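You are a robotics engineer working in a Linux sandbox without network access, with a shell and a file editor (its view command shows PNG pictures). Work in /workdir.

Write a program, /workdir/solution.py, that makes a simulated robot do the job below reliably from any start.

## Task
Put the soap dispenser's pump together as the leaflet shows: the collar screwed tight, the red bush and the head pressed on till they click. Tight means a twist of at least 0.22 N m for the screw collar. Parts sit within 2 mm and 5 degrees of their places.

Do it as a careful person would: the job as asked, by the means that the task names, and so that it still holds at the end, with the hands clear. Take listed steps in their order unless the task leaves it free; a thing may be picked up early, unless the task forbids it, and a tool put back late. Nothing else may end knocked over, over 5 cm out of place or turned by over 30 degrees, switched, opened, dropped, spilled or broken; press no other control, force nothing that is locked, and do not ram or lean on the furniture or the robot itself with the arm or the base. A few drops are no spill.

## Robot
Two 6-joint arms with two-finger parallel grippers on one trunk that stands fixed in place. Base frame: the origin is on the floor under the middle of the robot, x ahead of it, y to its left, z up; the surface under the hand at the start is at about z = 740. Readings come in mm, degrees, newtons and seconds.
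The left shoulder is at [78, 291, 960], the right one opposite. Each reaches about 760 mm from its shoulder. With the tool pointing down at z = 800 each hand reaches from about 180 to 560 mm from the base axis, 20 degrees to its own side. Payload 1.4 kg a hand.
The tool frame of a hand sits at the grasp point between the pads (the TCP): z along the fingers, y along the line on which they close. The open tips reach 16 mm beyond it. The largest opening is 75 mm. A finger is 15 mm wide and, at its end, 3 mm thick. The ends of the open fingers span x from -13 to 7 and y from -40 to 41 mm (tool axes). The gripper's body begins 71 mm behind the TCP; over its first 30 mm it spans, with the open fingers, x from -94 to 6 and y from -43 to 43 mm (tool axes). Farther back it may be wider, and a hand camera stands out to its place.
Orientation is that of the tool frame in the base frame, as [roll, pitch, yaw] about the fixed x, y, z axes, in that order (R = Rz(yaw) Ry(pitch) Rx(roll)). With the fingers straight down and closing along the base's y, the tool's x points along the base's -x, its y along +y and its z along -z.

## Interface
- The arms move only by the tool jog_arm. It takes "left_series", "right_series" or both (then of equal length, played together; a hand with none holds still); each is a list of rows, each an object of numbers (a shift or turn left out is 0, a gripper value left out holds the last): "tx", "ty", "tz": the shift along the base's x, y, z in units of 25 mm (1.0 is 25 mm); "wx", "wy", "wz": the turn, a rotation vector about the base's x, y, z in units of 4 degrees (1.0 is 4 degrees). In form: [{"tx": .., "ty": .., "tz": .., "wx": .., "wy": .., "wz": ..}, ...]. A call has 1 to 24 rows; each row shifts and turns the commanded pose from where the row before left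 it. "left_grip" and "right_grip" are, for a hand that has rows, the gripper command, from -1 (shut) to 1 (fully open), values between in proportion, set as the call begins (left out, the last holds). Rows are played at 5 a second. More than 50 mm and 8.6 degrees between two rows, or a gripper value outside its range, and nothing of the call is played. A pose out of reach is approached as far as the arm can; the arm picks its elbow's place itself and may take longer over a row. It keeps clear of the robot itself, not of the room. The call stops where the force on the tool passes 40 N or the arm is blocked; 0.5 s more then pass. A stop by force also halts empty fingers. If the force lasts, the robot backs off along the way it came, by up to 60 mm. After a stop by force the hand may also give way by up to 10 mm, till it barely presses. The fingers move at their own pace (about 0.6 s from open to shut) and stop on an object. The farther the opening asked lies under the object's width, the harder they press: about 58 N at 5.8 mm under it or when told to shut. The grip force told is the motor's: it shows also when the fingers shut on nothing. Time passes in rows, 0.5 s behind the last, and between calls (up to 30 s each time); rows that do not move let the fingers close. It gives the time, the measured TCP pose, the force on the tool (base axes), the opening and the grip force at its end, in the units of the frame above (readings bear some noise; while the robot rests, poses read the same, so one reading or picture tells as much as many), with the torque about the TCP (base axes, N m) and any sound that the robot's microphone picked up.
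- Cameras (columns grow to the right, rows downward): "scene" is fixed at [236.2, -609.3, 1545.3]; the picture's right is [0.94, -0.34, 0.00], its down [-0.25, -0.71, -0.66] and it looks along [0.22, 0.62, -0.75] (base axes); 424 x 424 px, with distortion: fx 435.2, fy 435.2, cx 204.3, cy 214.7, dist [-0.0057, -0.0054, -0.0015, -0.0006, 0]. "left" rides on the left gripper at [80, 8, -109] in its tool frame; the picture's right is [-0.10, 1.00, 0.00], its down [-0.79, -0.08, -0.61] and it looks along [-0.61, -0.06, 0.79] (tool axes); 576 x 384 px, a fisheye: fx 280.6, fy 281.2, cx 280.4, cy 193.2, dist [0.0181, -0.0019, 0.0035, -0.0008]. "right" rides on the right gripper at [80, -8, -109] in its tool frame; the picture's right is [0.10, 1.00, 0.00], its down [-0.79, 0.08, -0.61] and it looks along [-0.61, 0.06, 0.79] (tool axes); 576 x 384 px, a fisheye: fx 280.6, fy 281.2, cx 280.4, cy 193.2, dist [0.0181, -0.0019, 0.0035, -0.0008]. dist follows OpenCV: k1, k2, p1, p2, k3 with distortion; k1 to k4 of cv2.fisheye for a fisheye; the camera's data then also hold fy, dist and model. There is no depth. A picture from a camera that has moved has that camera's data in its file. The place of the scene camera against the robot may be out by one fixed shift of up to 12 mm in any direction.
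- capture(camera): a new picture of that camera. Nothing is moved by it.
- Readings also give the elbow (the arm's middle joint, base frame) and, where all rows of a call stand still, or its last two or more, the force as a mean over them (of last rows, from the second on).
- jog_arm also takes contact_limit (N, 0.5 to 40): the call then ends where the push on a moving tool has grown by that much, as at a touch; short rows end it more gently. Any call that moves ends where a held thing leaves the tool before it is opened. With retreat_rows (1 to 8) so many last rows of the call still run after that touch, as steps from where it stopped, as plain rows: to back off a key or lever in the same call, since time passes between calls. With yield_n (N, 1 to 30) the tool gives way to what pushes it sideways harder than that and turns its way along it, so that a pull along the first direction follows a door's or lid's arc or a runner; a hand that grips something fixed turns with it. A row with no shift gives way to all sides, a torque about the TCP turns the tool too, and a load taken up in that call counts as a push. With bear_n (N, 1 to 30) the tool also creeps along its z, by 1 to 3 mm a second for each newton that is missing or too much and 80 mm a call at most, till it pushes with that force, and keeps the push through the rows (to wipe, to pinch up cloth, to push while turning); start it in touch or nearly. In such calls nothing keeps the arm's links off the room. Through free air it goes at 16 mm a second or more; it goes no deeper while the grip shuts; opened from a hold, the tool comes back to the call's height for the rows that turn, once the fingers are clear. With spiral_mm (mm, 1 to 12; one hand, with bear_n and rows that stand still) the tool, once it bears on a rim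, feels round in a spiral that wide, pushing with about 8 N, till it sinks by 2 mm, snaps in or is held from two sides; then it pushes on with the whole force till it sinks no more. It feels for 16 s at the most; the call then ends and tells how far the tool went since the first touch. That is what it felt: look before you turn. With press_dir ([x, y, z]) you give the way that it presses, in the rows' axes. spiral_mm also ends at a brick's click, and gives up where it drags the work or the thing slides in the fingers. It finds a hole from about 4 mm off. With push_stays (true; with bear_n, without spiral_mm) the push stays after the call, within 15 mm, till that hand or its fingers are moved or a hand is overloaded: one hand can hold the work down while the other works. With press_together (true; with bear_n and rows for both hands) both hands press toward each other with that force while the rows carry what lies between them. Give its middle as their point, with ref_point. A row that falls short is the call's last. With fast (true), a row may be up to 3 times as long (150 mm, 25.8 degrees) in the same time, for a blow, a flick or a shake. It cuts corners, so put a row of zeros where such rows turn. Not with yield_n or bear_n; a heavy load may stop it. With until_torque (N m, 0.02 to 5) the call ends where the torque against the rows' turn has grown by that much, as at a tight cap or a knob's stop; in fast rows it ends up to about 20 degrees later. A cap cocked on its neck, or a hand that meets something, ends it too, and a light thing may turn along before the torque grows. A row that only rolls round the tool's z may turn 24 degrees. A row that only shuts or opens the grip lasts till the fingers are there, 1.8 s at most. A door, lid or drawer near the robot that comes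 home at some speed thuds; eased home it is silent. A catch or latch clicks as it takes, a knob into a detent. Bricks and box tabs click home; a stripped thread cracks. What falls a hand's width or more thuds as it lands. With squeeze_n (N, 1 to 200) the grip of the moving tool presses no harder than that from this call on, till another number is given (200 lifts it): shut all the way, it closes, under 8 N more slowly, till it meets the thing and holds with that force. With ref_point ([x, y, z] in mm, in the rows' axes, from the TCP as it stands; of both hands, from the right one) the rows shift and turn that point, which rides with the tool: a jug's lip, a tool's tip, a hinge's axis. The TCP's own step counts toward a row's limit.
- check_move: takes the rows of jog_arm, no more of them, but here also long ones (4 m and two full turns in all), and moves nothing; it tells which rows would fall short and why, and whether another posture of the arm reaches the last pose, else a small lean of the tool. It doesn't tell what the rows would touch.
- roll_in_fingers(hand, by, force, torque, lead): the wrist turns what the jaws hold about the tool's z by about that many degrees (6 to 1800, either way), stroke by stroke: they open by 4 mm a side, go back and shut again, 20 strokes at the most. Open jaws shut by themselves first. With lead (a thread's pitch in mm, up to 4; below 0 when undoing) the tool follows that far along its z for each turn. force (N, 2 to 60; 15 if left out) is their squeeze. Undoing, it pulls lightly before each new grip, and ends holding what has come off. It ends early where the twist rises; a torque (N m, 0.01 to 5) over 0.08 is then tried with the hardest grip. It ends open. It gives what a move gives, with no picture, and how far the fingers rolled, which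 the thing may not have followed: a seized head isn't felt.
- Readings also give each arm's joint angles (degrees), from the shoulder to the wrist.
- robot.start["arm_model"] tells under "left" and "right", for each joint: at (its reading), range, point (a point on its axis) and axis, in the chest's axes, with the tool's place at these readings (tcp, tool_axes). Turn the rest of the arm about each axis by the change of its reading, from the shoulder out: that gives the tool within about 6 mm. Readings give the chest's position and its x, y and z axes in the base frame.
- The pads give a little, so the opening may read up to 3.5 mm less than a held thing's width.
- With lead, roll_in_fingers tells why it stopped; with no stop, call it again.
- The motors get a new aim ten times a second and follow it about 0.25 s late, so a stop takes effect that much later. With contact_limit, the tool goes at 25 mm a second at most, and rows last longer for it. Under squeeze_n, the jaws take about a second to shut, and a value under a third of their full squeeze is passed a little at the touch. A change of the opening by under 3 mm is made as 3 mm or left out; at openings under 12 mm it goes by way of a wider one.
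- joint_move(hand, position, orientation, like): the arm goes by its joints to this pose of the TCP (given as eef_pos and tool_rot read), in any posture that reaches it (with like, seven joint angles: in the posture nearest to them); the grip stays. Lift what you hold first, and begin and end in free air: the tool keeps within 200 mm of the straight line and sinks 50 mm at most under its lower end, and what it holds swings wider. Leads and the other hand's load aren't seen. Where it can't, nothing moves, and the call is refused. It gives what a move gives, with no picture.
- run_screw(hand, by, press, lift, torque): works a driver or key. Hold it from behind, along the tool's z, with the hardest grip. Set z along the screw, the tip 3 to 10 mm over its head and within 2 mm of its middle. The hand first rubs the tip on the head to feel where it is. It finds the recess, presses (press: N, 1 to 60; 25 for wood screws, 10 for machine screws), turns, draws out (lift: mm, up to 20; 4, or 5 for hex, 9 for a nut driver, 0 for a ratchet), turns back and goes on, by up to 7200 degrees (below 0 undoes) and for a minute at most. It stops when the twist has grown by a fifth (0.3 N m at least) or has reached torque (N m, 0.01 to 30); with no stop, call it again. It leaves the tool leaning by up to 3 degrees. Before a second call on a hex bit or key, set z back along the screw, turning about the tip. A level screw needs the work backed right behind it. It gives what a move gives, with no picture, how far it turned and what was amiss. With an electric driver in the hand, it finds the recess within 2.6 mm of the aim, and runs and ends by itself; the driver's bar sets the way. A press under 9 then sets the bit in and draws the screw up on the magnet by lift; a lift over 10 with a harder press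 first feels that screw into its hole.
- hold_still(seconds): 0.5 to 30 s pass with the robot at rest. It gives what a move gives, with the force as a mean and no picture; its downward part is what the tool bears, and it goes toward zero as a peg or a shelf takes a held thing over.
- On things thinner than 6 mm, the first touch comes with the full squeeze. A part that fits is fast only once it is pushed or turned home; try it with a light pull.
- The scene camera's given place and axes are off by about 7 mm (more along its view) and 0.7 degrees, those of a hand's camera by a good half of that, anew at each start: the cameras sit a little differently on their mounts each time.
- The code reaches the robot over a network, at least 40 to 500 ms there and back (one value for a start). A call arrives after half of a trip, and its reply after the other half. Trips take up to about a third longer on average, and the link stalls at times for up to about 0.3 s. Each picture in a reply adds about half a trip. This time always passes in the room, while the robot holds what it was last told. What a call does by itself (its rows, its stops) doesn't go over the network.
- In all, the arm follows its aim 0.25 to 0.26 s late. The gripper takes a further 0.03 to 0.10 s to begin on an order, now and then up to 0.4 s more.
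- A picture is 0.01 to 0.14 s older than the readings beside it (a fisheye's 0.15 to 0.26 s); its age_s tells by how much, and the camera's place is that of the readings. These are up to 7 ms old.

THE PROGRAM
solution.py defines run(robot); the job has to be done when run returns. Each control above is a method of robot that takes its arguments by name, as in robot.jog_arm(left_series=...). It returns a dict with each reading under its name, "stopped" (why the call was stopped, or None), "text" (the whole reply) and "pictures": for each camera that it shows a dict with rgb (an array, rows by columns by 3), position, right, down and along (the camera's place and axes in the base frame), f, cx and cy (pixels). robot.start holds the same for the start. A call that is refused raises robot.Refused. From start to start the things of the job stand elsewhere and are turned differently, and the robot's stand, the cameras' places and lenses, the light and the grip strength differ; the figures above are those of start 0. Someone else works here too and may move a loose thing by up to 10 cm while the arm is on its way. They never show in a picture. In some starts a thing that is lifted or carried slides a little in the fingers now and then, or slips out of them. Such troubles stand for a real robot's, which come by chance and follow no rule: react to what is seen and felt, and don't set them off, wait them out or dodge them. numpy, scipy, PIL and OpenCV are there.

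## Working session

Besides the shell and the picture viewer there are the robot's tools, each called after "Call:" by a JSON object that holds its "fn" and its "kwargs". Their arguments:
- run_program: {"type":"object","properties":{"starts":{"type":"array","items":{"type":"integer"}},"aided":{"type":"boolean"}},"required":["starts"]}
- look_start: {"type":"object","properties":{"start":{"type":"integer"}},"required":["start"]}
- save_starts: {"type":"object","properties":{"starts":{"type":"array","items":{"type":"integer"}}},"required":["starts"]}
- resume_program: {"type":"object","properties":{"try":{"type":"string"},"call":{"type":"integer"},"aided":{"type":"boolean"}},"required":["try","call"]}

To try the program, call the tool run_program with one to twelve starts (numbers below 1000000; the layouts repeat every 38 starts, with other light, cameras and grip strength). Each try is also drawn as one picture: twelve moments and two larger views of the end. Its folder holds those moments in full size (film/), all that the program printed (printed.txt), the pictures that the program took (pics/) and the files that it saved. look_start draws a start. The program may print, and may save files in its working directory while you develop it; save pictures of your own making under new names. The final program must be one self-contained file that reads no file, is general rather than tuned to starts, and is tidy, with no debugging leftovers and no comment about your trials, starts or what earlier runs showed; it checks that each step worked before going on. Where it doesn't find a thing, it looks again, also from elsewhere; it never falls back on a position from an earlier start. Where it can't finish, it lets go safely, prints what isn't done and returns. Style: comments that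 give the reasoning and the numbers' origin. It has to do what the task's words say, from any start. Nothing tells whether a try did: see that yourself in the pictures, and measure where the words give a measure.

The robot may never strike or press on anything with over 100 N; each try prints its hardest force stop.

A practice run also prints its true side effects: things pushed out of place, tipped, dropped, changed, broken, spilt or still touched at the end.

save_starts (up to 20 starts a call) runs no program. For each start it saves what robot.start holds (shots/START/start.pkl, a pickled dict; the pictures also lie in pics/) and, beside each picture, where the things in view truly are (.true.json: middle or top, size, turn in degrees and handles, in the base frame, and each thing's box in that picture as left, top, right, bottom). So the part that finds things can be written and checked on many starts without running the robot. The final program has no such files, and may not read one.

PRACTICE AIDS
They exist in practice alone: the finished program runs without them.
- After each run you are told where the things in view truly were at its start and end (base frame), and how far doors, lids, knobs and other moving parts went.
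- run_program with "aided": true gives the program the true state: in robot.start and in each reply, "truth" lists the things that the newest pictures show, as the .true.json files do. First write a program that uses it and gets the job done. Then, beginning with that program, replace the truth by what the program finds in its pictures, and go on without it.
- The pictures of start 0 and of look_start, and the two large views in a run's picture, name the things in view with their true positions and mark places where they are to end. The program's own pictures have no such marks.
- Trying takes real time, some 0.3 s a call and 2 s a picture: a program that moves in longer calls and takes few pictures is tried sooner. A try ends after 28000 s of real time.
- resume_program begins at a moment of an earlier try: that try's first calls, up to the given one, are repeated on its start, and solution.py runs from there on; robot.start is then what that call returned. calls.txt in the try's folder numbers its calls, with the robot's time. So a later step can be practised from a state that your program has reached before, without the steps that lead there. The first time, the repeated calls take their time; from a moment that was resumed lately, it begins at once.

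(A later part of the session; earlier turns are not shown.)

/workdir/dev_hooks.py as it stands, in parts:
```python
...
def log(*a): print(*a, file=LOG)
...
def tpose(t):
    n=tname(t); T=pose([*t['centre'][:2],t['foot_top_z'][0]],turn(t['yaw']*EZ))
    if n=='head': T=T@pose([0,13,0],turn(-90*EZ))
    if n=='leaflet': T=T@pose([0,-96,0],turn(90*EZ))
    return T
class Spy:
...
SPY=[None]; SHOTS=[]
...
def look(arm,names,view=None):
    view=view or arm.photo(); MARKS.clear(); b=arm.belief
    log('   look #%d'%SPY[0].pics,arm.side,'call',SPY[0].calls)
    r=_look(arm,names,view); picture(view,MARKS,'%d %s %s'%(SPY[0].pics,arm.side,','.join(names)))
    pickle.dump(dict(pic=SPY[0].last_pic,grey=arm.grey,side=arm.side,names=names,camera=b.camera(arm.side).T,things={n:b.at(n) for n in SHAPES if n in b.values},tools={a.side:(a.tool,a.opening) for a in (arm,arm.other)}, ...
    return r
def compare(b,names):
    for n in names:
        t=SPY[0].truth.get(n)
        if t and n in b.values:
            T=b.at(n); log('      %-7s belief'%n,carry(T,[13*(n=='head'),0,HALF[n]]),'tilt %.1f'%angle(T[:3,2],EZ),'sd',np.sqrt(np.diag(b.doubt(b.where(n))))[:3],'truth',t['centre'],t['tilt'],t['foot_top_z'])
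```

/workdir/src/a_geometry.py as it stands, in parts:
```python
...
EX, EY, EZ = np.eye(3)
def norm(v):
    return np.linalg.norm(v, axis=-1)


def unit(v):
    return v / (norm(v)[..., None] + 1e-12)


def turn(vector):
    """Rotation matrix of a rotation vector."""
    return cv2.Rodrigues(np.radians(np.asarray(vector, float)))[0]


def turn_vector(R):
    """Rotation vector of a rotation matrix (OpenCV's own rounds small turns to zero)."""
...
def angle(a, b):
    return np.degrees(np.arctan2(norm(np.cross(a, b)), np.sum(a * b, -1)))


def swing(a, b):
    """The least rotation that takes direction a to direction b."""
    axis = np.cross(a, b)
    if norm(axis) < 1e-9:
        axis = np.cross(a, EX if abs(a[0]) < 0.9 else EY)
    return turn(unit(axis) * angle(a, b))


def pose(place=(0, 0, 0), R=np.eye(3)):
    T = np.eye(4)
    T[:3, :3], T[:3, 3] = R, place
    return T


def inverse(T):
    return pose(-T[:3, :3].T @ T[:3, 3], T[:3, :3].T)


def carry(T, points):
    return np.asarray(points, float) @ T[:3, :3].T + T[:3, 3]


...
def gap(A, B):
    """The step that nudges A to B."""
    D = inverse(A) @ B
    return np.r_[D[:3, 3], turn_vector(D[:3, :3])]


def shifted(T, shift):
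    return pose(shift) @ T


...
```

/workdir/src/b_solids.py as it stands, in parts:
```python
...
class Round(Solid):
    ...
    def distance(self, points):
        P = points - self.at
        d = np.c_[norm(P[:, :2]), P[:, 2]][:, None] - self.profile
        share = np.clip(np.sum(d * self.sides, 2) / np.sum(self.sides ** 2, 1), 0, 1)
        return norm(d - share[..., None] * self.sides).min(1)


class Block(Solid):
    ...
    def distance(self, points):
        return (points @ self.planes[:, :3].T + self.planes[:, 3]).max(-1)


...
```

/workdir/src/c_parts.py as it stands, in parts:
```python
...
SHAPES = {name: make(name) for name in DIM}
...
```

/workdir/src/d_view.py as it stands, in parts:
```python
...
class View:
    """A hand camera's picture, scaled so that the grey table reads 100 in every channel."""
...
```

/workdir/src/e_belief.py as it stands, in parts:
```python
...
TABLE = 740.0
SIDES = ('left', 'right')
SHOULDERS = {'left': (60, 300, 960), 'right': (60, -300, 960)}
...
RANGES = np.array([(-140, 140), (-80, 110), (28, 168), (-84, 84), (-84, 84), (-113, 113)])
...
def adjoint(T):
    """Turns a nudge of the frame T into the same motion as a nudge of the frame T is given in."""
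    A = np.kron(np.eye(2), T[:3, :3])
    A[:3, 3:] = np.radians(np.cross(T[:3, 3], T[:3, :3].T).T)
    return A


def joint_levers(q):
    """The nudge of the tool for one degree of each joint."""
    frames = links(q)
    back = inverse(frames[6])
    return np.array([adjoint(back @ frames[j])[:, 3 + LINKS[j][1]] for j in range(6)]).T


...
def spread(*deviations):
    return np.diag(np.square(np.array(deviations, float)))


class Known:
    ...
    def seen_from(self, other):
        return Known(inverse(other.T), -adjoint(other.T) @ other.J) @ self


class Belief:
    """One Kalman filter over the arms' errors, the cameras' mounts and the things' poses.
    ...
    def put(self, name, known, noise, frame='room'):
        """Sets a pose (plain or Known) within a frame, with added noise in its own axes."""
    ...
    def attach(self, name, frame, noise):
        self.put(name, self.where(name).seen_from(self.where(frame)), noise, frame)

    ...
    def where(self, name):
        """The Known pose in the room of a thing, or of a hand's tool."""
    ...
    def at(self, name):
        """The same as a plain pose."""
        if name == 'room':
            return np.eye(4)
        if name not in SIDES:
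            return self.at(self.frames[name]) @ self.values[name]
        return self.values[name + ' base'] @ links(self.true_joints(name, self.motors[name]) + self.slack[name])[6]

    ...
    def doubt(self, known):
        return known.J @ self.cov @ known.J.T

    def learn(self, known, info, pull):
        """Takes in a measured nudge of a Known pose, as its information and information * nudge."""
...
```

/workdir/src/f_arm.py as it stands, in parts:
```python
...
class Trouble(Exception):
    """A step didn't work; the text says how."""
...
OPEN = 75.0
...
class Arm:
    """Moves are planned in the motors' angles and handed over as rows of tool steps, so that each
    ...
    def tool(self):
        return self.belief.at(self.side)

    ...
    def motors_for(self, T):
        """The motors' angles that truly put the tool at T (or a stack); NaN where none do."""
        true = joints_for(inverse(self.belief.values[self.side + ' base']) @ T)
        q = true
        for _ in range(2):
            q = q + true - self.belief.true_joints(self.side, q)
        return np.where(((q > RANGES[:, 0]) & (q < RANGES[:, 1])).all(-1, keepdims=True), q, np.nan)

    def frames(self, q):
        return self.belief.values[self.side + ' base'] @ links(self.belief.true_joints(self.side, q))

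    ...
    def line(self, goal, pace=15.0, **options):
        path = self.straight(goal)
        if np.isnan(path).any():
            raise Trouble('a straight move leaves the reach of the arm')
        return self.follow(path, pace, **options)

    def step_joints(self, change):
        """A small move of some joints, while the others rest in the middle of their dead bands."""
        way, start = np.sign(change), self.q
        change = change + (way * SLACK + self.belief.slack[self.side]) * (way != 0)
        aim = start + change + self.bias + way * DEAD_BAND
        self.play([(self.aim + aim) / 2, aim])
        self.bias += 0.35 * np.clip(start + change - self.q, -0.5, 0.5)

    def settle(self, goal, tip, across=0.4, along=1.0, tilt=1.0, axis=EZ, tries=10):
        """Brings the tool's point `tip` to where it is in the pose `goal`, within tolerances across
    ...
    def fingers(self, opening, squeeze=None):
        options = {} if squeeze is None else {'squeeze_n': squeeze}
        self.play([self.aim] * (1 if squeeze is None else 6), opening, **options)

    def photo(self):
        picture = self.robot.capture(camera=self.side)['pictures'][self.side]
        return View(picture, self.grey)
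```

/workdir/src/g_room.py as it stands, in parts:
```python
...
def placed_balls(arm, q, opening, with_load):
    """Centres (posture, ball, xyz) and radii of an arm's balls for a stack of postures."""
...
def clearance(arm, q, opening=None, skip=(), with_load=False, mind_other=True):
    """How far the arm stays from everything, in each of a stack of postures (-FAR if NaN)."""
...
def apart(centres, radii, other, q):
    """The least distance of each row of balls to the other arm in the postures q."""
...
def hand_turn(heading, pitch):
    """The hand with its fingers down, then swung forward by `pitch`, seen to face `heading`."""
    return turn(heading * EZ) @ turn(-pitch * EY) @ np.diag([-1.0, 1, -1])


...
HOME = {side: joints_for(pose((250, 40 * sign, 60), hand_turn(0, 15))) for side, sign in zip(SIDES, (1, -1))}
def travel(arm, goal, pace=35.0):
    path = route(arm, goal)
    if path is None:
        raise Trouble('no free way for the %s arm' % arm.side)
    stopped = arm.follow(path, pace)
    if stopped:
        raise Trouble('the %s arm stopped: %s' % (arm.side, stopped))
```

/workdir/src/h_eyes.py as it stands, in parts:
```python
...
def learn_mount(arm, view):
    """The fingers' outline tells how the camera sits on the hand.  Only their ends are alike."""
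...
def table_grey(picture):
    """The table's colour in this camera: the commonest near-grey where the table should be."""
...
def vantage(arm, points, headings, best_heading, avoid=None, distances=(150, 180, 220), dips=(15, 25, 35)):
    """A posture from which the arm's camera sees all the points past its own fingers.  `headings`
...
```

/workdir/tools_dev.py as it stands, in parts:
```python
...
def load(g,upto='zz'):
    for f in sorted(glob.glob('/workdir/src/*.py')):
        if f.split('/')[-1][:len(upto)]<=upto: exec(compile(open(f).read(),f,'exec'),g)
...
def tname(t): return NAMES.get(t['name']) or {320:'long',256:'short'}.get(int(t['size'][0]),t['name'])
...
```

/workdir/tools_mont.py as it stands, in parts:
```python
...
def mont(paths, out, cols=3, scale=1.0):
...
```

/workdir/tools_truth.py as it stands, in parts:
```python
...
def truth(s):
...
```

```bash
cd /workdir; cat dev_hooks.py exp1.py build.py tools_dev.py
```

```text
# ---------------------------------------------------------------- development hooks
import os, pickle, time, sys
np.set_printoptions(suppress=True, linewidth=200, precision=2)
LOG = open('log.txt', 'w', buffering=1)
def log(*a): print(*a, file=LOG)
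NAMES={'soap dispenser':'bottle','seal ring':'ring','pump barrel':'barrel','dip tube':'tube','valve ball':'ball','pump spring':'spring','pump piston':'piston','guide bush':'bush','screw collar':'collar','pump head':'head','leaflet':'leaflet'}
def tname(t): return NAMES.get(t['name']) or {320:'long',256:'short'}.get(int(t['size'][0]),t['name'])
HALF=dict(bottle=71,ring=5,barrel=40,tube=35,ball=6,spring=18,piston=33.5,bush=7.5,collar=11.4,head=13,long=37,short=31,leaflet=133)
def tpose(t):
    n=tname(t); T=pose([*t['centre'][:2],t['foot_top_z'][0]],turn(t['yaw']*EZ))
    if n=='head': T=T@pose([0,13,0],turn(-90*EZ))
    if n=='leaflet': T=T@pose([0,-96,0],turn(90*EZ))
    return T
class Spy:
    def __init__(s,robot): s.robot=robot; s.start=robot.start; s.Refused=robot.Refused; s.calls=0; s.truth={}; s.pics=0; s.t0=time.time(); s.take(robot.start)
    def take(s,r):
        for t in r.get('truth') or []: s.truth[tname(t)]=t
    def __getattr__(s,n):
        def call(**k):
            r=getattr(s.robot,n)(**k); s.calls+=1; s.take(r)
            if n=='capture': s.pics+=1; s.last_pic=r['pictures'][k['camera']]
            elif r.get('stopped') or r.get('sound') or 'click' in r['text'] or n!='jog_arm': log('   !',s.calls,n,r.get('stopped'),'|',' / '.join(l for l in r['text'].split('\n') if not l.startswith(('left_','right_','chest','t:','truth')))[:400])
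            return r
        return call
SPY=[None]; SHOTS=[]
def picture(view,marks,tag,crop=25,size=420):
    im=(255*np.clip(view.rgb[:,:,::-1]/200,0,1)**.75).astype(np.uint8); lo=np.zeros(2,int)
    marks=[m for m in marks if len(m[0])]
    if crop is not None and marks:
        U=np.vstack([m[0] for m in marks if m[2]] or [m[0] for m in marks]); lo=np.maximum(U.min(0)-crop,0).astype(int); hi=(U.max(0)+crop).astype(int); im=im[lo[1]:hi[1],lo[0]:hi[0]]
    z=size/max(im.shape[:2]); im=cv2.resize(im,None,fx=z,fy=z,interpolation=cv2.INTER_CUBIC)
    for U,c,_ in marks:
        for u in (U-lo+.5)*z-.5: cv2.circle(im,(int(round(u[0])),int(round(u[1]))),0,c,-1)
    im=np.ascontiguousarray(im[::-1,::-1]); cv2.putText(im,tag,(2,12),cv2.FONT_HERSHEY_SIMPLEX,.42,(0,255,255),1,cv2.LINE_AA)
    os.makedirs('ov',exist_ok=True); cv2.imwrite('ov/%03d.jpg'%SPY[0].pics,im,[cv2.IMWRITE_JPEG_QUALITY,92])
_fit_thing=fit_thing; _look=look; MARKS=[]
def fit_thing(arm,view,name):
    seen,f=_fit_thing(arm,view,name); ok=f.count>0
    log('      fit',name,f.count,'share %.2f surprise %.1f'%(f.share,f.surprise),gap(seen.T,f.T))
    if ok:
        u=f.outline.project(f.T)[0]; main=name not in('long','short','leaflet','bottle')
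        MARKS.extend([(u[f.found>.5],(0,255,0),main),(u[f.found<=.5],(0,0,255),main)])
    return seen,f
def look(arm,names,view=None):
    view=view or arm.photo(); MARKS.clear(); b=arm.belief
    log('   look #%d'%SPY[0].pics,arm.side,'call',SPY[0].calls)
    r=_look(arm,names,view); picture(view,MARKS,'%d %s %s'%(SPY[0].pics,arm.side,','.join(names)))
    pickle.dump(dict(pic=SPY[0].last_pic,grey=arm.grey,side=arm.side,names=names,camera=b.camera(arm.side).T,things={n:b.at(n) for n in SHAPES if n in b.values},tools={a.side:(a.tool,a.opening) for a in (arm,arm.other)},truth=dict(SPY[0].truth)),open('ov/%03d.pkl'%SPY[0].pics,'wb'))
    return r
def compare(b,names):
    for n in names:
        t=SPY[0].truth.get(n)
        if t and n in b.values:
            T=b.at(n); log('      %-7s belief'%n,carry(T,[13*(n=='head'),0,HALF[n]]),'tilt %.1f'%angle(T[:3,2],EZ),'sd',np.sqrt(np.diag(b.doubt(b.where(n))))[:3],'truth',t['centre'],t['tilt'],t['foot_top_z'])

def setup(robot):
    robot=SPY[0]=Spy(robot); b=Belief(SHAPES); arms={s:Arm(s,robot,b) for s in SIDES}
    arms['left'].other,arms['right'].other=arms['right'],arms['left']
    for s,a in arms.items():
        a.grey=table_grey(robot.start['pictures'][s]); f=learn_mount(a,View(robot.start['pictures'][s],a.grey)); log('mount',f.count,f.share,f.surprise)
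    def from_truth():
        for n,t in robot.truth.items():
            if n in SHAPES and n not in b.values and t['tilt']<3: b.put(n,tpose(t),spread(.6,.6,.1,.1,.1,.5) if n not in('piston','tube') else spread(.6,.6,.3,1,1,1))
    from_truth()
    for s,a in arms.items(): travel(a,HOME[s])
    for s,a in arms.items():
        k=1 if s=='left' else -1
        for p,hd,pt in (((300,300,1010),0,15),((330,130,990),-40,25),((400,430,980),-50,20),((330,200,980),25,25)):
            travel(a,a.motors_for(pose([p[0],k*p[1],p[2]],hand_turn(k*hd,pt)))); v=a.photo(); from_truth(); learn_mount(a,v)
            look(a,[n for n in('long','short','bottle','collar','ring','bush','head','ball','barrel') if n in b.values],v)
        travel(a,HOME[s])
    for s in SIDES: log(s,gap(pose(SHOULDERS[s]),b.values[s+' base']),b.values[s+' joints'],gap(MOUNTS[s],b.values[s+' mount']))
    return robot,b,arms
def run(robot):
    robot,b,arms=setup(robot); log('time',time.time()-robot.t0,robot.calls)
    a=arms['left']; goal=pose([320,20,900],hand_turn(-45,15)); rng=np.random.default_rng(0)
    log(robot.check_move(left_series=[{'tx':-4,'tz':-6},{'tx':20}])['text'])
    travel(a,a.motors_for(pose([330,150,1000],hand_turn(-30,15))))
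    for i in range(12):
        G=pose([330+rng.normal()*5,150+rng.normal()*5,930+rng.normal()*5],hand_turn(-30,15)); a.line(G); c=robot.calls; e0=(a.tool-G)[:3,3]
        ok=a.settle(G,np.array([0,0,15.]),.3,.8,.7); log('settle',e0,ok,robot.calls-c,gap(a.tool,G),a.bias)
    log('time',time.time()-robot.t0,robot.calls)
import sys,glob
s=''.join(open(f).read() for f in sorted(glob.glob('/workdir/src/*.py')))
for f in sys.argv[1:]: s+=open(f).read()
open('/workdir/solution.py','w').write(s); compile(s,'solution.py','exec'); print(len(s.split('\n')),'lines')
import sys, glob, types, pickle, numpy as np, cv2
def source(upto='zz'):
    return ''.join(open(f).read() for f in sorted(glob.glob('/workdir/src/*.py')) if f.split('/')[-1][:len(upto)]<=upto)
def load(g,upto='zz'):
    for f in sorted(glob.glob('/workdir/src/*.py')):
        if f.split('/')[-1][:len(upto)]<=upto: exec(compile(open(f).read(),f,'exec'),g)
np.set_printoptions(suppress=True,linewidth=200,precision=2)
NAMES={'soap dispenser':'bottle','seal ring':'ring','pump barrel':'barrel','dip tube':'tube','valve ball':'ball','pump spring':'spring','pump piston':'piston','guide bush':'bush','screw collar':'collar','pump head':'head','leaflet':'leaflet'}
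def tname(t): return NAMES.get(t['name']) or {320:'long',256:'short'}.get(int(t['size'][0]),t['name'])
HEIGHT=dict(bottle=142,ring=10,barrel=80,tube=70,ball=12,spring=36,piston=67,bush=15,collar=23,head=26,long=74,short=62,leaflet=265)
def tpose(t):
    "upright things only"
    a=np.radians(t['yaw']); T=np.eye(4); T[:2,:2]=[[np.cos(a),-np.sin(a)],[np.sin(a),np.cos(a)]]
    T[:3,3]=[*t['centre'][:2],t['foot_top_z'][0]]
    if tname(t)=='head': T[:3,3]+=T[:3,1]*13; T[:3,:2]=np.c_[-T[:3,1],T[:3,0]]
    if tname(t)=='barrel': T[:3,3]-=T[:3,0]*1
    return T
def campose(pic):
    U,_,V=np.linalg.svd(np.c_[pic['right'],pic['down'],pic['along']]); T=np.eye(4); T[:3,:3]=U@V; T[:3,3]=pic['position']; return T
def show(view,marks,zoom=3,crop=None,gamma=.7,rot=True):
    "marks: list of (pixels,colour)"
    im=(255*np.clip(view.rgb[:,:,::-1]/220,0,1)**gamma).astype(np.uint8); lo=np.zeros(2,int)
    if crop is not None:
        U=np.vstack([m[0] for m in marks]); lo=np.maximum(U.min(0)-crop,0).astype(int); hi=(U.max(0)+crop).astype(int); im=im[lo[1]:hi[1],lo[0]:hi[0]]
    if zoom>20: zoom=max(1,zoom/max(im.shape[:2]))
    im=cv2.resize(im,None,fx=zoom,fy=zoom,interpolation=cv2.INTER_CUBIC)
    for U,c in marks:
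        for u in (U-lo+.5)*zoom-.5: cv2.circle(im,(int(round(u[0])),int(round(u[1]))),1 if zoom>2.5 else 0,c,-1)
    return cv2.rotate(im,cv2.ROTATE_180) if rot else im
def grey_of(pic,View):
    v=View(pic,[100,100,100]); C=campose(pic)
    g=np.array([(x,y,740.) for x in range(220,660,8) for y in range(-450,450,8)]); u=v.pixel((g-C[:3,3])@C[:3,:3]); u=u[v.shows(u)&(u[:,1]<150+np.abs(u[:,0]-280)*.4)].astype(int)
    c=v.rgb[u[:,1],u[:,0]]; m=np.median(c,0)
    for _ in range(3):
        r=np.log((c+1)/(m+1)); ok=(np.ptp(r,axis=1)<.12)&(abs(r.mean(1))<.4); m=np.median(c[ok],0)
    return m
```

```bash
cd /workdir; ls runs/012_start4 runs/012_start4/ov | head -50; ls start0/pics shots/4/pics; python3 - <<'E'
import json
for t in json.load(open('/workdir/shots/4/pics/000_scene.true.json')) if isinstance(json.load(open('/workdir/shots/4/pics/000_scene.true.json')),list) else json.load(open('/workdir/shots/4/pics/000_scene.true.json')).items(): print(t)
E
```

```text
runs/012_start4:
calls.txt
film
film.png
log.txt
ov
pics
printed.txt
solution.py

runs/012_start4/ov:
001.jpg
001.pkl
002.jpg
002.pkl
003.jpg
003.pkl
004.jpg
004.pkl
005.jpg
005.pkl
006.jpg
006.pkl
007.jpg
007.pkl
008.jpg
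008.pkl
shots/4/pics:
000_left.json
000_left.png
000_left.true.json
000_right.json
000_right.png
000_right.true.json
000_scene.json
000_scene.png
000_scene.true.json

start0/pics:
000_left.json
000_left.png
000_right.json
000_right.png
000_scene.json
000_scene.png
('time_s', 0.0)
('things', [{'name': 'soap dispenser', 'centre': [516.0, -29.0, 811.0], 'size': [60.0, 60.0, 142.0], 'yaw': 96.0, 'tilt': 0, 'foot_top_z': [740.0, 882.0], 'box': [229, 178, 260, 244]}, {'name': 'seal ring', 'centre': [569.0, -213.0, 745.0], 'size': [33.0, 33.0, 10.0], 'yaw': 28.0, 'tilt': 0, 'foot_top_z': [740.0, 750.0], 'box': [288, 281, 306, 296]}, {'name': 'pump barrel', 'centre': [554.0, 174.0, 780.0], 'size': [32.0, 30.0, 80.0], 'yaw': 119.0, 'tilt': 0, 'foot_top_z': [740.0, 820.0], 'box': [229, 157, 241, 188]}, {'name': 'dip tube', 'centre': [448.0, -413.0, 789.0], 'size': [16.0, 16.0, 70.0], 'yaw': -83.0, 'tilt': 0, 'foot_top_z': [754.0, 824.0], 'box': [273, 357, 284, 371]}, {'name': 'valve ball', 'centre': [354.0, 80.0, 746.0], 'size': [12.0, 12.0, 12.0], 'yaw': 103.0, 'tilt': 0, 'foot_top_z': [740.0, 752.0]}, {'name': 'pump spring', 'centre': [379.0, -86.0, 758.0], 'size': [17.0, 17.0, 36.0], 'yaw': -132.0, 'tilt': 0, 'foot_top_z': [740.0, 776.0], 'box': [183, 247, 192, 265]}, {'name': 'pump piston', 'centre': [441.0, -350.0, 785.0], 'size': [17.0, 17.0, 67.0], 'yaw': -83.0, 'tilt': 0, 'foot_top_z': [752.0, 819.0], 'box': [252, 329, 263, 359]}, {'name': 'guide bush', 'centre': [436.0, 31.0, 747.0], 'size': [21.0, 21.0, 15.0], 'yaw': 68.0, 'tilt': 0, 'foot_top_z': [740.0, 755.0], 'box': [198, 217, 207, 227]}, {'name': 'screw collar', 'centre': [559.0, -126.0, 751.0], 'size': [41.0, 41.0, 23.0], 'yaw': -116.0, 'tilt': 0, 'foot_top_z': [740.0, 763.0], 'box': [266, 248, 287, 269]}, {'name':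 'pump head', 'centre': [478.0, 106.0, 765.0], 'size': [32.0, 58.0, 26.0], 'yaw': 52.0, 'tilt': 0, 'foot_top_z': [752.0, 777.0], 'box': [200, 188, 223, 201]}, {'name': 'drying board', 'centre': [434.0, -286.0, 777.0], 'size': [320.0, 90.0, 74.0], 'yaw': -83.0, 'tilt': 0, 'foot_top_z': [740.0, 814.0], 'box': [188, 264, 310, 422]}, {'name': 'drying board', 'centre': [436.0, 173.0, 771.0], 'size': [256.0, 90.0, 62.0], 'yaw': -88.0, 'tilt': 0, 'foot_top_z': [740.0, 802.0], 'box': [166, 161, 220, 223]}])
```

View /workdir/start0/pics/000_scene.png

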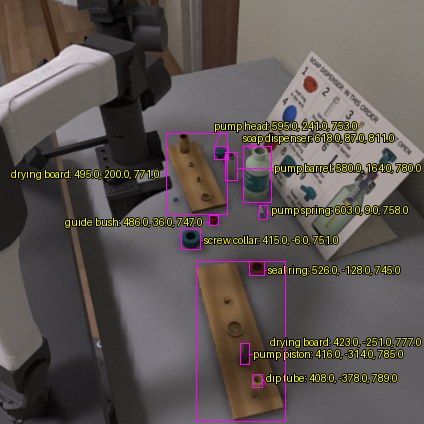

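```bash
cd /workdir; cat tools_mont.py; python3 -c "
from tools_mont import mont
import glob
mont(sorted(glob.glob('runs/012_start4/ov/*.jpg')),'tmp/m.png',3,1.0)"
```

```text
import sys, cv2, numpy as np
def mont(paths, out, cols=3, scale=1.0):
    ims=[cv2.imread(p) if isinstance(p,str) else p for p in paths]
    ims=[cv2.resize(i,None,fx=scale,fy=scale,interpolation=cv2.INTER_CUBIC) for i in ims]
    h=max(i.shape[0] for i in ims); w=max(i.shape[1] for i in ims)
    rows=(len(ims)+cols-1)//cols
    M=np.zeros((rows*h,cols*w,3),np.uint8)
    for k,i in enumerate(ims):
        M[(k//cols)*h:(k//cols)*h+i.shape[0],(k%cols)*w:(k%cols)*w+i.shape[1]]=i
    cv2.imwrite(out,M)
if __name__=='__main__':
    mont(sys.argv[4:],sys.argv[1],int(sys.argv[2]),float(sys.argv[3]))
```

View /workdir/tmp/m.png

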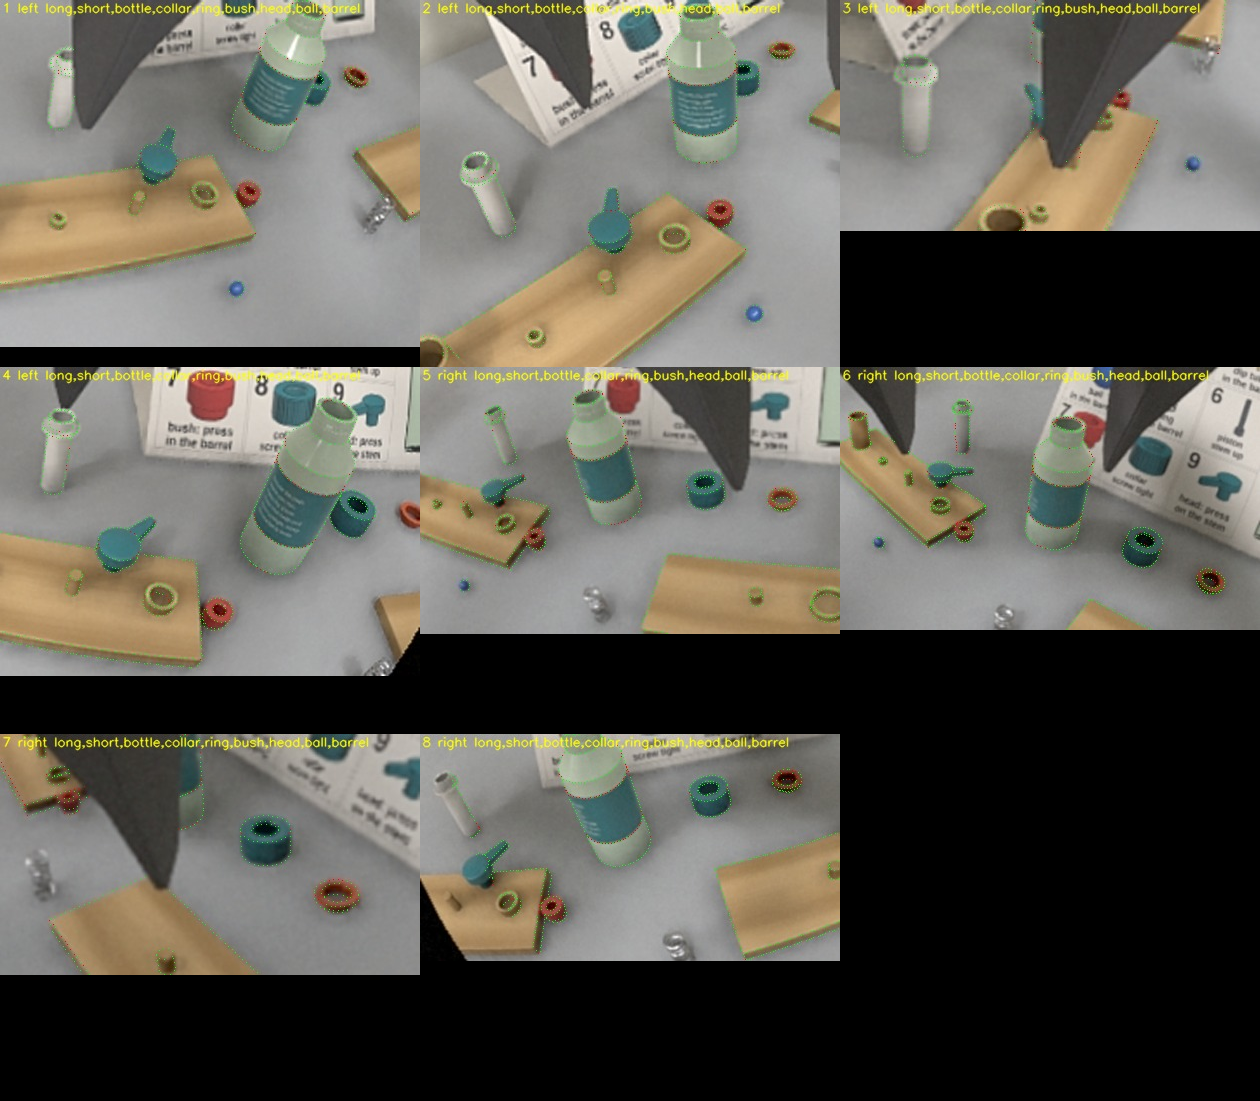

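```bash
cd /workdir; cat tools_truth.py; cat > tmp/st.py <<'E'
import sys; sys.path.insert(0,'/workdir')
from tools_dev import *; load(globals())
from tools_truth import truth
G=np.array([(x,y) for x in range(260,421,10) for y in range(-160,161,10)],float)
for s in range(38):
    tr=truth(s); tr=tr.values() if isinstance(tr,dict) else tr
    db=np.full(len(G),999.); dp=db.copy(); bt=None
    for t in tr:
        n=tname(t); c=np.array(t['centre'][:2])
        if n in('long','short'):
            L=(G-c)@turn(t['yaw']*EZ)[:2,:2]; d=norm(np.maximum(abs(L)-np.array(t['size'][:2])/2,0)); db=np.minimum(db,d)
        elif n=='bottle': bt=c
        elif n!='leaflet': dp=np.minimum(dp,norm(G-c))
    cost=norm((G-[320,0])*[1,.7])+3*np.maximum(0,100-dp)+2*np.maximum(0,60-db)+1e3*(db<40)
    k=cost.argmin(); print(s,bt,G[k],'parts %.0f boards %.0f'%(dp[k],db[k]))
E
OMP_NUM_THREADS=1 python3 tmp/st.py
```

```text
import json
def truth(s):
    T={}
    for c in ['scene','left','right']:
        for t in json.load(open(f'/workdir/shots/{s}/pics/000_{c}.true.json'))['things']:
            n=t['name']
            if n=='drying board': n='board%d'%t['size'][0]
            T[n]=t
    return T
0 [618.  87.] [310.   0.] parts 105 boards 123
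1 [536. -88.] [320.   0.] parts 192 boards 236
2 [ 348. -244.] [320.   0.] parts 111 boards 157
3 [424. -28.] [320.   0.] parts 198 boards 146
4 [516. -29.] [310. -10.] parts 100 boards 101
5 [ 554. -124.] [310. -30.] parts 101 boards 65
6 [439.   6.] [320.   0.] parts 121 boards 121
7 [519.  82.] [300.   0.] parts 107 boards 61
8 [549.  10.] [300. -50.] parts 101 boards 110
9 [ 371. -128.] [310.   0.] parts 104 boards 142
10 [456.   7.] [300. -50.] parts 101 boards 105
11 [395. -52.] [320.   0.] parts 185 boards 171
12 [ 434. -225.] [320.   0.] parts 135 boards 231
13 [432.  35.] [310.  70.] parts 99 boards 78
14 [532. -76.] [310. -10.] parts 98 boards 92
15 [389.  11.] [320.   0.] parts 107 boards 186
16 [532.  15.] [300. -40.] parts 101 boards 135
17 [665. 121.] [320.   0.] parts 236 boards 99
18 [315. 117.] [310.  60.] parts 157 boards 59
19 [516.  -1.] [260. -30.] parts 102 boards 61
20 [465. -37.] [320.   0.] parts 249 boards 142
21 [448.  74.] [320.   0.] parts 306 boards 207
22 [568.  39.] [320.   0.] parts 142 boards 69
23 [562.   5.] [380.  10.] parts 102 boards 61
24 [ 550. -267.] [280. -30.] parts 102 boards 130
25 [365. -81.] [320.   0.] parts 225 boards 129
26 [287. 138.] [290.  30.] parts 99 boards 85
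27 [392.  78.] [320.   0.] parts 164 boards 156
28 [ 463. -124.] [260. 120.] parts 99 boards 59
29 [327.  64.] [320.   0.] parts 202 boards 98
30 [ 333. -193.] [ 300. -120.] parts 103 boards 58
31 [467. 150.] [320.   0.] parts 227 boards 245
32 [544.  17.] [310.   0.] parts 106 boards 95
33 [545.  10.] [330. -50.] parts 102 boards 92
34 [461.  66.] [320.   0.] parts 136 boards 272
35 [390.  -4.] [320.   0.] parts 210 boards 119
36 [ 431. -108.] [320.   0.] parts 159 boards 140
37 [550. 259.] [320.   0.] parts 148 boards 121
```

```bash
cd /workdir; cat > src/j_hands.py <<'E'


# ======================================================================================
# Taking a thing up and setting it down.
# ======================================================================================

# How each thing is held: the height on it that the fingertips reach down to, its width
# there, the squeeze (N), and how far it must rise to come free of any holder.
HOLDS = {'bottle': (127, 32, 40, 35), 'ring': (5.2, 32.6, 5, 35), 'barrel': (73, 20.4, 15, 35),
         'tube': (63, 16, 12, 72), 'ball': (2, 12, 8, 35), 'spring': (22, 17, 6, 35),
         'piston': (52, 9, 20, 35), 'bush': (7.5, 21, 30, 35), 'collar': (8, 41, 20, 35),
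         'head': (13, 32, 30, 35)}
HOVER = 35.0


def hand_on(floor, heading, pitch):
    """The tool's pose, in a part's frame, with the lowest corner of the fingertips at `floor`.
    The corner is set off from the part's axis so that the axis crosses the pads."""
    R = hand_turn(heading, pitch)
    corner, sign = ((7, 0, 15.1), -1) if pitch >= 0 else ((-6, 0, 15.1), 1)
    off = sign * np.interp(abs(pitch), (0, 45, 90), (6, 0, -4))
    return pose(turn(heading * EZ) @ (off, 0, floor) - R @ corner, R)


def strain(q):
    """A cost that grows as the wrist leaves its middle and the joints near their ends."""
    margin = np.minimum(q - RANGES[:, 0], RANGES[:, 1] - q).min(-1)
    return np.abs(q[..., 4]) / 20 + np.abs(q[..., 5]) / 60 + np.maximum(12 - margin, 0) / 3


def choose_grip(arms, name):
    """The best (arm, tool pose in the thing's frame, opening), or None."""
    floor, width, _, rise = HOLDS[name]
    T = arms[0].belief.at(name)
    if name == 'head':
        headings = [h + k for h in (0, 180) for k in (-36, -18, 0, 18, 36)]      # clear of the spout
    else:
        headings = np.degrees(np.arctan2(T[2, 1], T[2, 0])) + np.arange(0, 360, 15)
    options = np.array([(h, p) for h in headings for p in range(-40, 91, 10)])
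    grips = np.array([hand_on(floor, *option) for option in options])
    best = (np.inf, None)
    for arm in arms:
        q = np.array([arm.motors_for(shifted(T @ grips, up * EZ)) for up in (0, 5, rise)])
        for k, play in enumerate((14, 8, 4.5)):
            room = [clearance(arm, stage, width + play, [name], mind_other=False) for stage in q]
            cost = (strain(q).max(0) + np.abs(options[:, 1] - 15) / 15 + 1.5 * k
                    + np.maximum(6 - np.minimum(room[1], room[2]), 0) + norm(T[:2, 3] - SHOULDERS[arm.side][:2]) / 200)
            cost[np.min(room, 0) < 0.3] = np.inf
            if cost.min() < best[0]:
                best = cost.min(), (arm, grips[cost.argmin()], width + play)
    return best[1]


def landmarks(belief):
    return [name for name in ('long', 'short', 'bottle') if name in belief.values and belief.frames[name] == 'room']


def make_way(arm, postures):
    """Sends the other arm home if it is near where this one is going."""
    if apart(*placed_balls(arm, postures, arm.opening, True), arm.other, arm.other.q[None]).min() < 35:
        travel(arm.other, HOME[arm.other.side])


def clasp(arm, name):
    """The shut fingers leave a thing as it was, but for bringing its axis to their middle."""
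    belief, height = arm.belief, HOLDS[name][0] + 3
    held = inverse(arm.tool) @ belief.at(name)
    A = adjoint(inverse(held) @ pose(carry(held, height * EZ)))
    belief.attach(name, arm.side, A @ spread(0.3, 4, 0.3, 5, 1.5, 5) @ A.T)
    middle = belief.own(name) @ pose(height * EZ)
    across = middle.T[1, :3]
    H = np.array([np.r_[across, 0, 0, 0] / 0.15, np.r_[0, 0, 0, np.cross(EZ, across)] / 1.0])
    belief.learn(middle, H.T @ H, -H.T @ (middle.T[1, 3] / 0.15, np.degrees(across[2]) / 1.0))
    arm.load = name


def pick(arms, name):
    """Takes a thing from where it stands.  Returns the arm that holds it."""
    belief = arms[0].belief
    choice = choose_grip(arms, name)
    if choice is None:
        raise Trouble('no hand can get at the ' + name)
    arm, grip, opening = choice
    _, width, squeeze, rise = HOLDS[name]
    log('pick', name, arm.side, 'opening', opening, 'pitch %.0f' % angle(-grip[:3, 2], EZ))
    about = [name] + [other for other in landmarks(belief) if other != name]
    above = arm.motors_for(shifted(belief.at(name) @ grip, HOVER * EZ))
    make_way(arm, above[None])
    travel(arm, above)
    for height in (12, 0):
        if not look(arm, about)[name]:
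            raise Trouble('the %s is not where it was' % name)
        arm.line(shifted(belief.at(name) @ grip, height * EZ), opening=opening)
    look(arm, [name])
    ok = arm.settle(belief.at(name) @ grip, 13 * EZ, across=1.0, along=0.7, tilt=2.5)
    log('   at grip', ok, gap(arm.tool, belief.at(name) @ grip))
    arm.fingers(0, squeeze)
    log('   shut', arm.opening, arm.reply[arm.side + '_grasp_force'])
    if abs(arm.opening - width + 1) > 3.5:
        raise Trouble('the fingers did not close on the ' + name)
    clasp(arm, name)
    arm.line(shifted(arm.tool, rise * EZ))
    if not look(arm, [name])[name]:
        raise Trouble('the %s did not come along' % name)
    log('   in hand', gap(inverse(grip), belief.values[name]), arm.opening)
    return arm


def upright_at(arm, R, point):
    """The tool's pose nearest to the rotation R that holds the load upright with its foot at a point."""
    held = arm.belief.values[arm.load]
    R = swing(R @ held[:3, 2], EZ) @ R
    return pose(point - R @ held[:3, 3], R)


def choose_heading(arm, point, rise, skip=()):
    """The hand's best rotation for holding its load upright at a point and `rise` above it."""
    first = upright_at(arm, arm.tool[:3, :3], point)[:3, :3]
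    tools = np.array([upright_at(arm, turn(h * EZ) @ first, point) for h in range(0, 360, 6)])
    q = np.array([arm.motors_for(shifted(tools, up * EZ)) for up in (0, rise)])
    room = np.min([clearance(arm, stage, skip=skip, mind_other=False) for stage in q], 0)
    cost = np.where(room > 3, strain(q).max(0) + np.maximum(12 - room, 0) / 3, np.inf)
    if not np.isfinite(cost.min()):
        raise Trouble('the %s arm cannot bring the %s there' % (arm.side, arm.load))
    return tools[cost.argmin(), :3, :3]


def release(arm, frame, noise, rise=HOVER):
    name = arm.load
    arm.belief.attach(name, frame, noise)
    arm.load = None
    arm.fingers(HOLDS[name][1] + 9)
    arm.line(shifted(arm.tool, rise * EZ))


def stand(belief, name, height, deviation):
    """Takes in that a thing stands upright with its foot at a height."""
    known = belief.where(name)
    R = known.T[:3, :3]
    H = np.array([np.r_[R[2], 0, 0, 0], np.r_[0, 0, 0, R[0]], np.r_[0, 0, 0, R[1]]]) / deviation
    miss = np.r_[height - known.T[2, 3], turn_vector(swing(R[:, 2], EZ))[:2]] / deviation
    belief.learn(known, H.T @ H, H.T @ miss)


def set_down(arm, spot):
    """Stands the load on the table."""
    belief, name, point = arm.belief, arm.load, np.r_[spot, TABLE]
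    R = choose_heading(arm, point, HOVER, [name])
    above = arm.motors_for(upright_at(arm, R, point + HOVER * EZ))
    make_way(arm, above[None])
    travel(arm, above, 25)
    log('   force', arm.force, arm.bias)
    look(arm, [name] + landmarks(belief))
    arm.line(upright_at(arm, R, point + 6 * EZ))
    arm.settle(upright_at(arm, R, point + 4 * EZ), belief.values[name][:3, 3], across=5, along=2, tilt=1)
    arm.line(upright_at(arm, R, point - 5 * EZ), 3, free=False)
    log('   down', belief.at(name)[:3, 3], arm.force)
    release(arm, 'room', spread(1, 1, 2, 2, 2, 2))
    stand(belief, name, TABLE, 0.1)
    look(arm, [name])
E
cat > src/k_fit.py <<'E'


# ======================================================================================
# Putting a part in.
# ======================================================================================

# For each part, as heights of its foot on the bottle's axis: the thing that takes it, where it
# enters (twice if it must pass two rims), where it is let go, and where it then rests.
BARREL = 77.3
SEATS = {'ring': ('bottle', [142], 137, 136),
         'barrel': ('ring', [146], BARREL + 1, BARREL),
         'tube': ('barrel', [BARREL + 80, BARREL + 20], BARREL + 18, BARREL - 55),
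         'ball': ('barrel', [BARREL + 80], BARREL + 79.5, BARREL + 12),
         'spring': ('barrel', [BARREL + 80], BARREL + 60, BARREL + 24),
         'piston': ('barrel', [BARREL + 80], BARREL + 62, BARREL + 59),
         'bush': ('piston', [BARREL + 126, BARREL + 80], BARREL + 77, BARREL + 73.5),
         'collar': ('bush', [BARREL + 126, BARREL + 88.5 - 19.6], 137, 129.3),
         'head': ('piston', [BARREL + 126], BARREL + 120, BARREL + 114)}


def on_axis(belief, host, height):
    """The point at a height above the bottle's foot that lies over the top of the host."""
    top = carry(belief.at(host), max(solid.high for solid in SHAPES[host]) * EZ)
    return np.r_[top[:2], belief.at('bottle')[2, 3] + height]


def watch(arm, points, postures):
    """Brings the other hand's camera to where it sees the points from the side."""
    helper, middle = arm.other, np.mean(points, 0)
    bearing = lambda eye: np.degrees(np.arctan2(*(middle[:2] - eye[:2])[::-1]))
    own = bearing(np.array(SHOULDERS[helper.side]))
    helper.fingers(OPEN)
    q = vantage(helper, points, own + np.arange(-30, 31, 15), own, postures)
    if q is None:
        raise Trouble('no place for the second camera')
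    travel(helper, q)


def enter(arm, R, host, height, depth=3.0):
    """Lines the load up just over a rim, by both cameras, and dips it in."""
    belief, name = arm.belief, arm.load
    about = list(dict.fromkeys([name, host, 'bottle']))
    for lead in (7, 3):
        look(arm.other, about)
        look(arm, about)
        if lead > 3:
            arm.line(upright_at(arm, R, on_axis(belief, host, height + 3)), 6)
    goal = upright_at(arm, R, on_axis(belief, host, height))
    foot = belief.values[name][:3, 3]
    way = goal[:3, :3] @ (adjoint(pose(-foot)) @ joint_levers(arm.q)[:, 1])[:3]
    ok = arm.settle(shifted(goal, 2.5 * way / way[2]), foot, across=0.35, along=1.3, tilt=1.0, axis=unit(way))
    rel = belief.where(name).seen_from(belief.where(host))
    log('   lined up', ok, belief.at(name)[:3, 3] - on_axis(belief, host, height), 'tilt %.1f' % angle(belief.at(name)[:3, 2], EZ), 'sd', np.sqrt(np.diag(belief.doubt(rel))))
    drop = belief.at(name)[2, 3] - goal[2, 3] - (goal[:3, :3] @ foot)[2] + depth
    arm.step_joints(np.eye(6)[1] * drop / -way[2])
    log('   dipped', belief.at(name)[:3, 3] - on_axis(belief, host, height), arm.force)


def insert(arm):
    belief, name = arm.belief, arm.load
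    host, rims, free, seat = SEATS[name]
    R = choose_heading(arm, on_axis(belief, host, free), rims[0] + 20 - free, [name, *SEATS, 'bottle'])
    postures = arm.motors_for(np.array([upright_at(arm, R, on_axis(belief, host, h)) for h in (rims[0] + 20, rims[-1], free)]))
    watch(arm, [on_axis(belief, host, h) for h in (rims[0] - 25, rims[0], rims[0] + 20)], postures)
    travel(arm, postures[0])
    for rim in rims:
        arm.line(upright_at(arm, R, on_axis(belief, host, rim + 8)), 6, free=rim == rims[0])
        enter(arm, R, host, rim, min(3, rim - free))
    if rims[-1] - free > 3:
        arm.line(upright_at(arm, R, on_axis(belief, host, free)), 5, free=False)
    log('   in', belief.at(name)[:3, 3] - on_axis(belief, host, free), arm.force)
    look(arm.other, [name, 'bottle'])
    return R


def seat(arm):
    belief, name = arm.belief, arm.load
    host, rims, free, height = SEATS[name]
    release(arm, 'bottle', np.zeros((6, 6)), 30)
    x, y, _ = carry(inverse(belief.at('bottle')), on_axis(belief, host, height))
    belief.put(name, pose((x, y, height), swing(belief.values[name][:3, 2], EZ) @ belief.values[name][:3, :3]), spread(0.5, 0.5, 1.5, 0.7, 0.7, 3), 'bottle')
    about = [name, 'bottle']
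    look(arm.other, about)
    look(arm, about)
    log('   seated', belief.values[name][:3, 3], 'tilt %.1f' % angle(belief.at(name)[:3, 2], EZ))
E
cat > dev_setup.py <<'E'

def setup(robot):
    robot=SPY[0]=Spy(robot); b=Belief(SHAPES); arms={s:Arm(s,robot,b) for s in SIDES}
    arms['left'].other,arms['right'].other=arms['right'],arms['left']
    for s,a in arms.items():
        a.grey=table_grey(robot.start['pictures'][s]); f=learn_mount(a,View(robot.start['pictures'][s],a.grey)); log('mount',f.count,f.share,f.surprise)
    def from_truth():
        for n,t in robot.truth.items():
            if n in SHAPES and n not in b.values and t['tilt']<3: b.put(n,tpose(t),spread(.6,.6,.1,.1,.1,.5) if n not in('piston','tube') else spread(.6,.6,.3,1,1,1))
    from_truth()
    for s,a in arms.items(): travel(a,HOME[s])
    for s,a in arms.items():
        k=1 if s=='left' else -1
        for p,hd,pt in (((300,300,1010),0,15),((330,130,990),-40,25),((400,430,980),-50,20)):
            travel(a,a.motors_for(pose([p[0],k*p[1],p[2]],hand_turn(k*hd,pt)))); v=a.photo(); from_truth(); learn_mount(a,v)
            look(a,[n for n in('long','short','bottle','collar','ring','bush','head','ball','barrel') if n in b.values],v)
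        travel(a,HOME[s])
    return robot,b,list(arms.values())
def station(b):
    G=np.array([(x,y,TABLE+6) for x in range(280,401,10) for y in range(-140,141,10)],float)
    db=np.min([SHAPES[n][0].distance(carry(inverse(b.at(n)),G)) for n in('long','short')],0)
    dp=np.min([norm(G[:,:2]-b.at(n)[:2,3]) for n in SEATS if n in b.values],0)
    cost=norm((G[:,:2]-[320,0])*[1,.7])+3*np.maximum(0,100-dp)+2*np.maximum(0,60-db)+1e3*(db<40)
    return G[cost.argmin(),:2]
import traceback
def guarded(f):
    def run(robot):
        try: f(robot)
        except Exception: log(traceback.format_exc()); print('FAILED',traceback.format_exc()[-200:])
        log('time',time.time()-SPY[0].t0,'calls',SPY[0].calls,'cpu',time.process_time())
    return run
E
cat > exp2.py <<'E'
@guarded
def run(robot):
    robot,b,arms=setup(robot)
    spot=station(b); arm=pick(arms,'bottle'); set_down(arm,spot); compare(b,['bottle'])
    for n in ('ring','barrel','tube','ball'):
        arm=pick(arms,n); insert(arm); seat(arm); compare(b,[n,'bottle'])
E
python3 build.py dev_hooks.py dev_setup.py exp2.py
```

```text
1427 lines
```

Call:
{"fn": "run_program", "kwargs": {"starts": [4], "aided": true}}

```text
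start 4: the program ran to its end; ended at 75 s after 47 calls; force stops 0; side effects: pump seal is still touched; picture: runs/013_start4/film.png
truly, at the start (base frame, mm): soap dispenser middle [516.0, -29.0, 811.0], turned 96.0 degrees; seal ring middle [569.0, -213.0, 745.0], turned 28.0 degrees; pump barrel middle [554.0, 174.0, 780.0], turned 119.0 degrees; dip tube middle [448.0, -413.0, 789.0], turned -83.0 degrees; valve ball middle [354.0, 80.0, 746.0], turned 103.0 degrees; pump spring middle [379.0, -86.0, 758.0], turned -132.0 degrees; pump piston middle [441.0, -350.0, 785.0], turned -83.0 degrees; guide bush middle [436.0, 31.0, 747.0], turned 68.0 degrees; screw collar middle [559.0, -126.0, 751.0], turned -116.0 degrees; pump head middle [478.0, 106.0, 765.0], turned 52.0 degrees; drying board middle [434.0, -286.0, 777.0], turned -83.0 degrees; drying board middle [436.0, 173.0, 771.0], turned -88.0 degrees
truly, at the end (base frame, mm): soap dispenser middle [310.0, -13.0, 811.0], turned 108.0 degrees; seal ring middle [568.0, -213.0, 745.0], turned 29.0 degrees; pump barrel middle [554.0, 174.0, 780.0], turned 119.0 degrees; dip tube middle [448.0, -413.0, 789.0], turned -83.0 degrees; pump spring middle [379.0, -86.0, 758.0], turned -132.0 degrees; pump piston middle [441.0, -350.0, 785.0], turned -83.0 degrees; guide bush middle [436.0, 31.0, 747.0], turned 68.0 degrees; screw collar middle [559.0, -126.0, 751.0], turned -116.0 degrees; pump head middle [478.0, 106.0, 765.0], turned 52.0 degrees; drying board middle [434.0, -286.0, 777.0], turned -83.0 degrees; leaflet middle [734.0, -112.0, 873.0], turned -85.0 degrees; drying board middle [436.0, 173.0, 771.0], turned -88.0 degrees
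FAILED m); seat(arm); compare(b,[n,'bottle'])
  File "solution.py", line 1188, in pick
    raise Trouble('the fingers did not close on the ' + name)
<run_path>.Trouble: the fingers did not close on the ring
```

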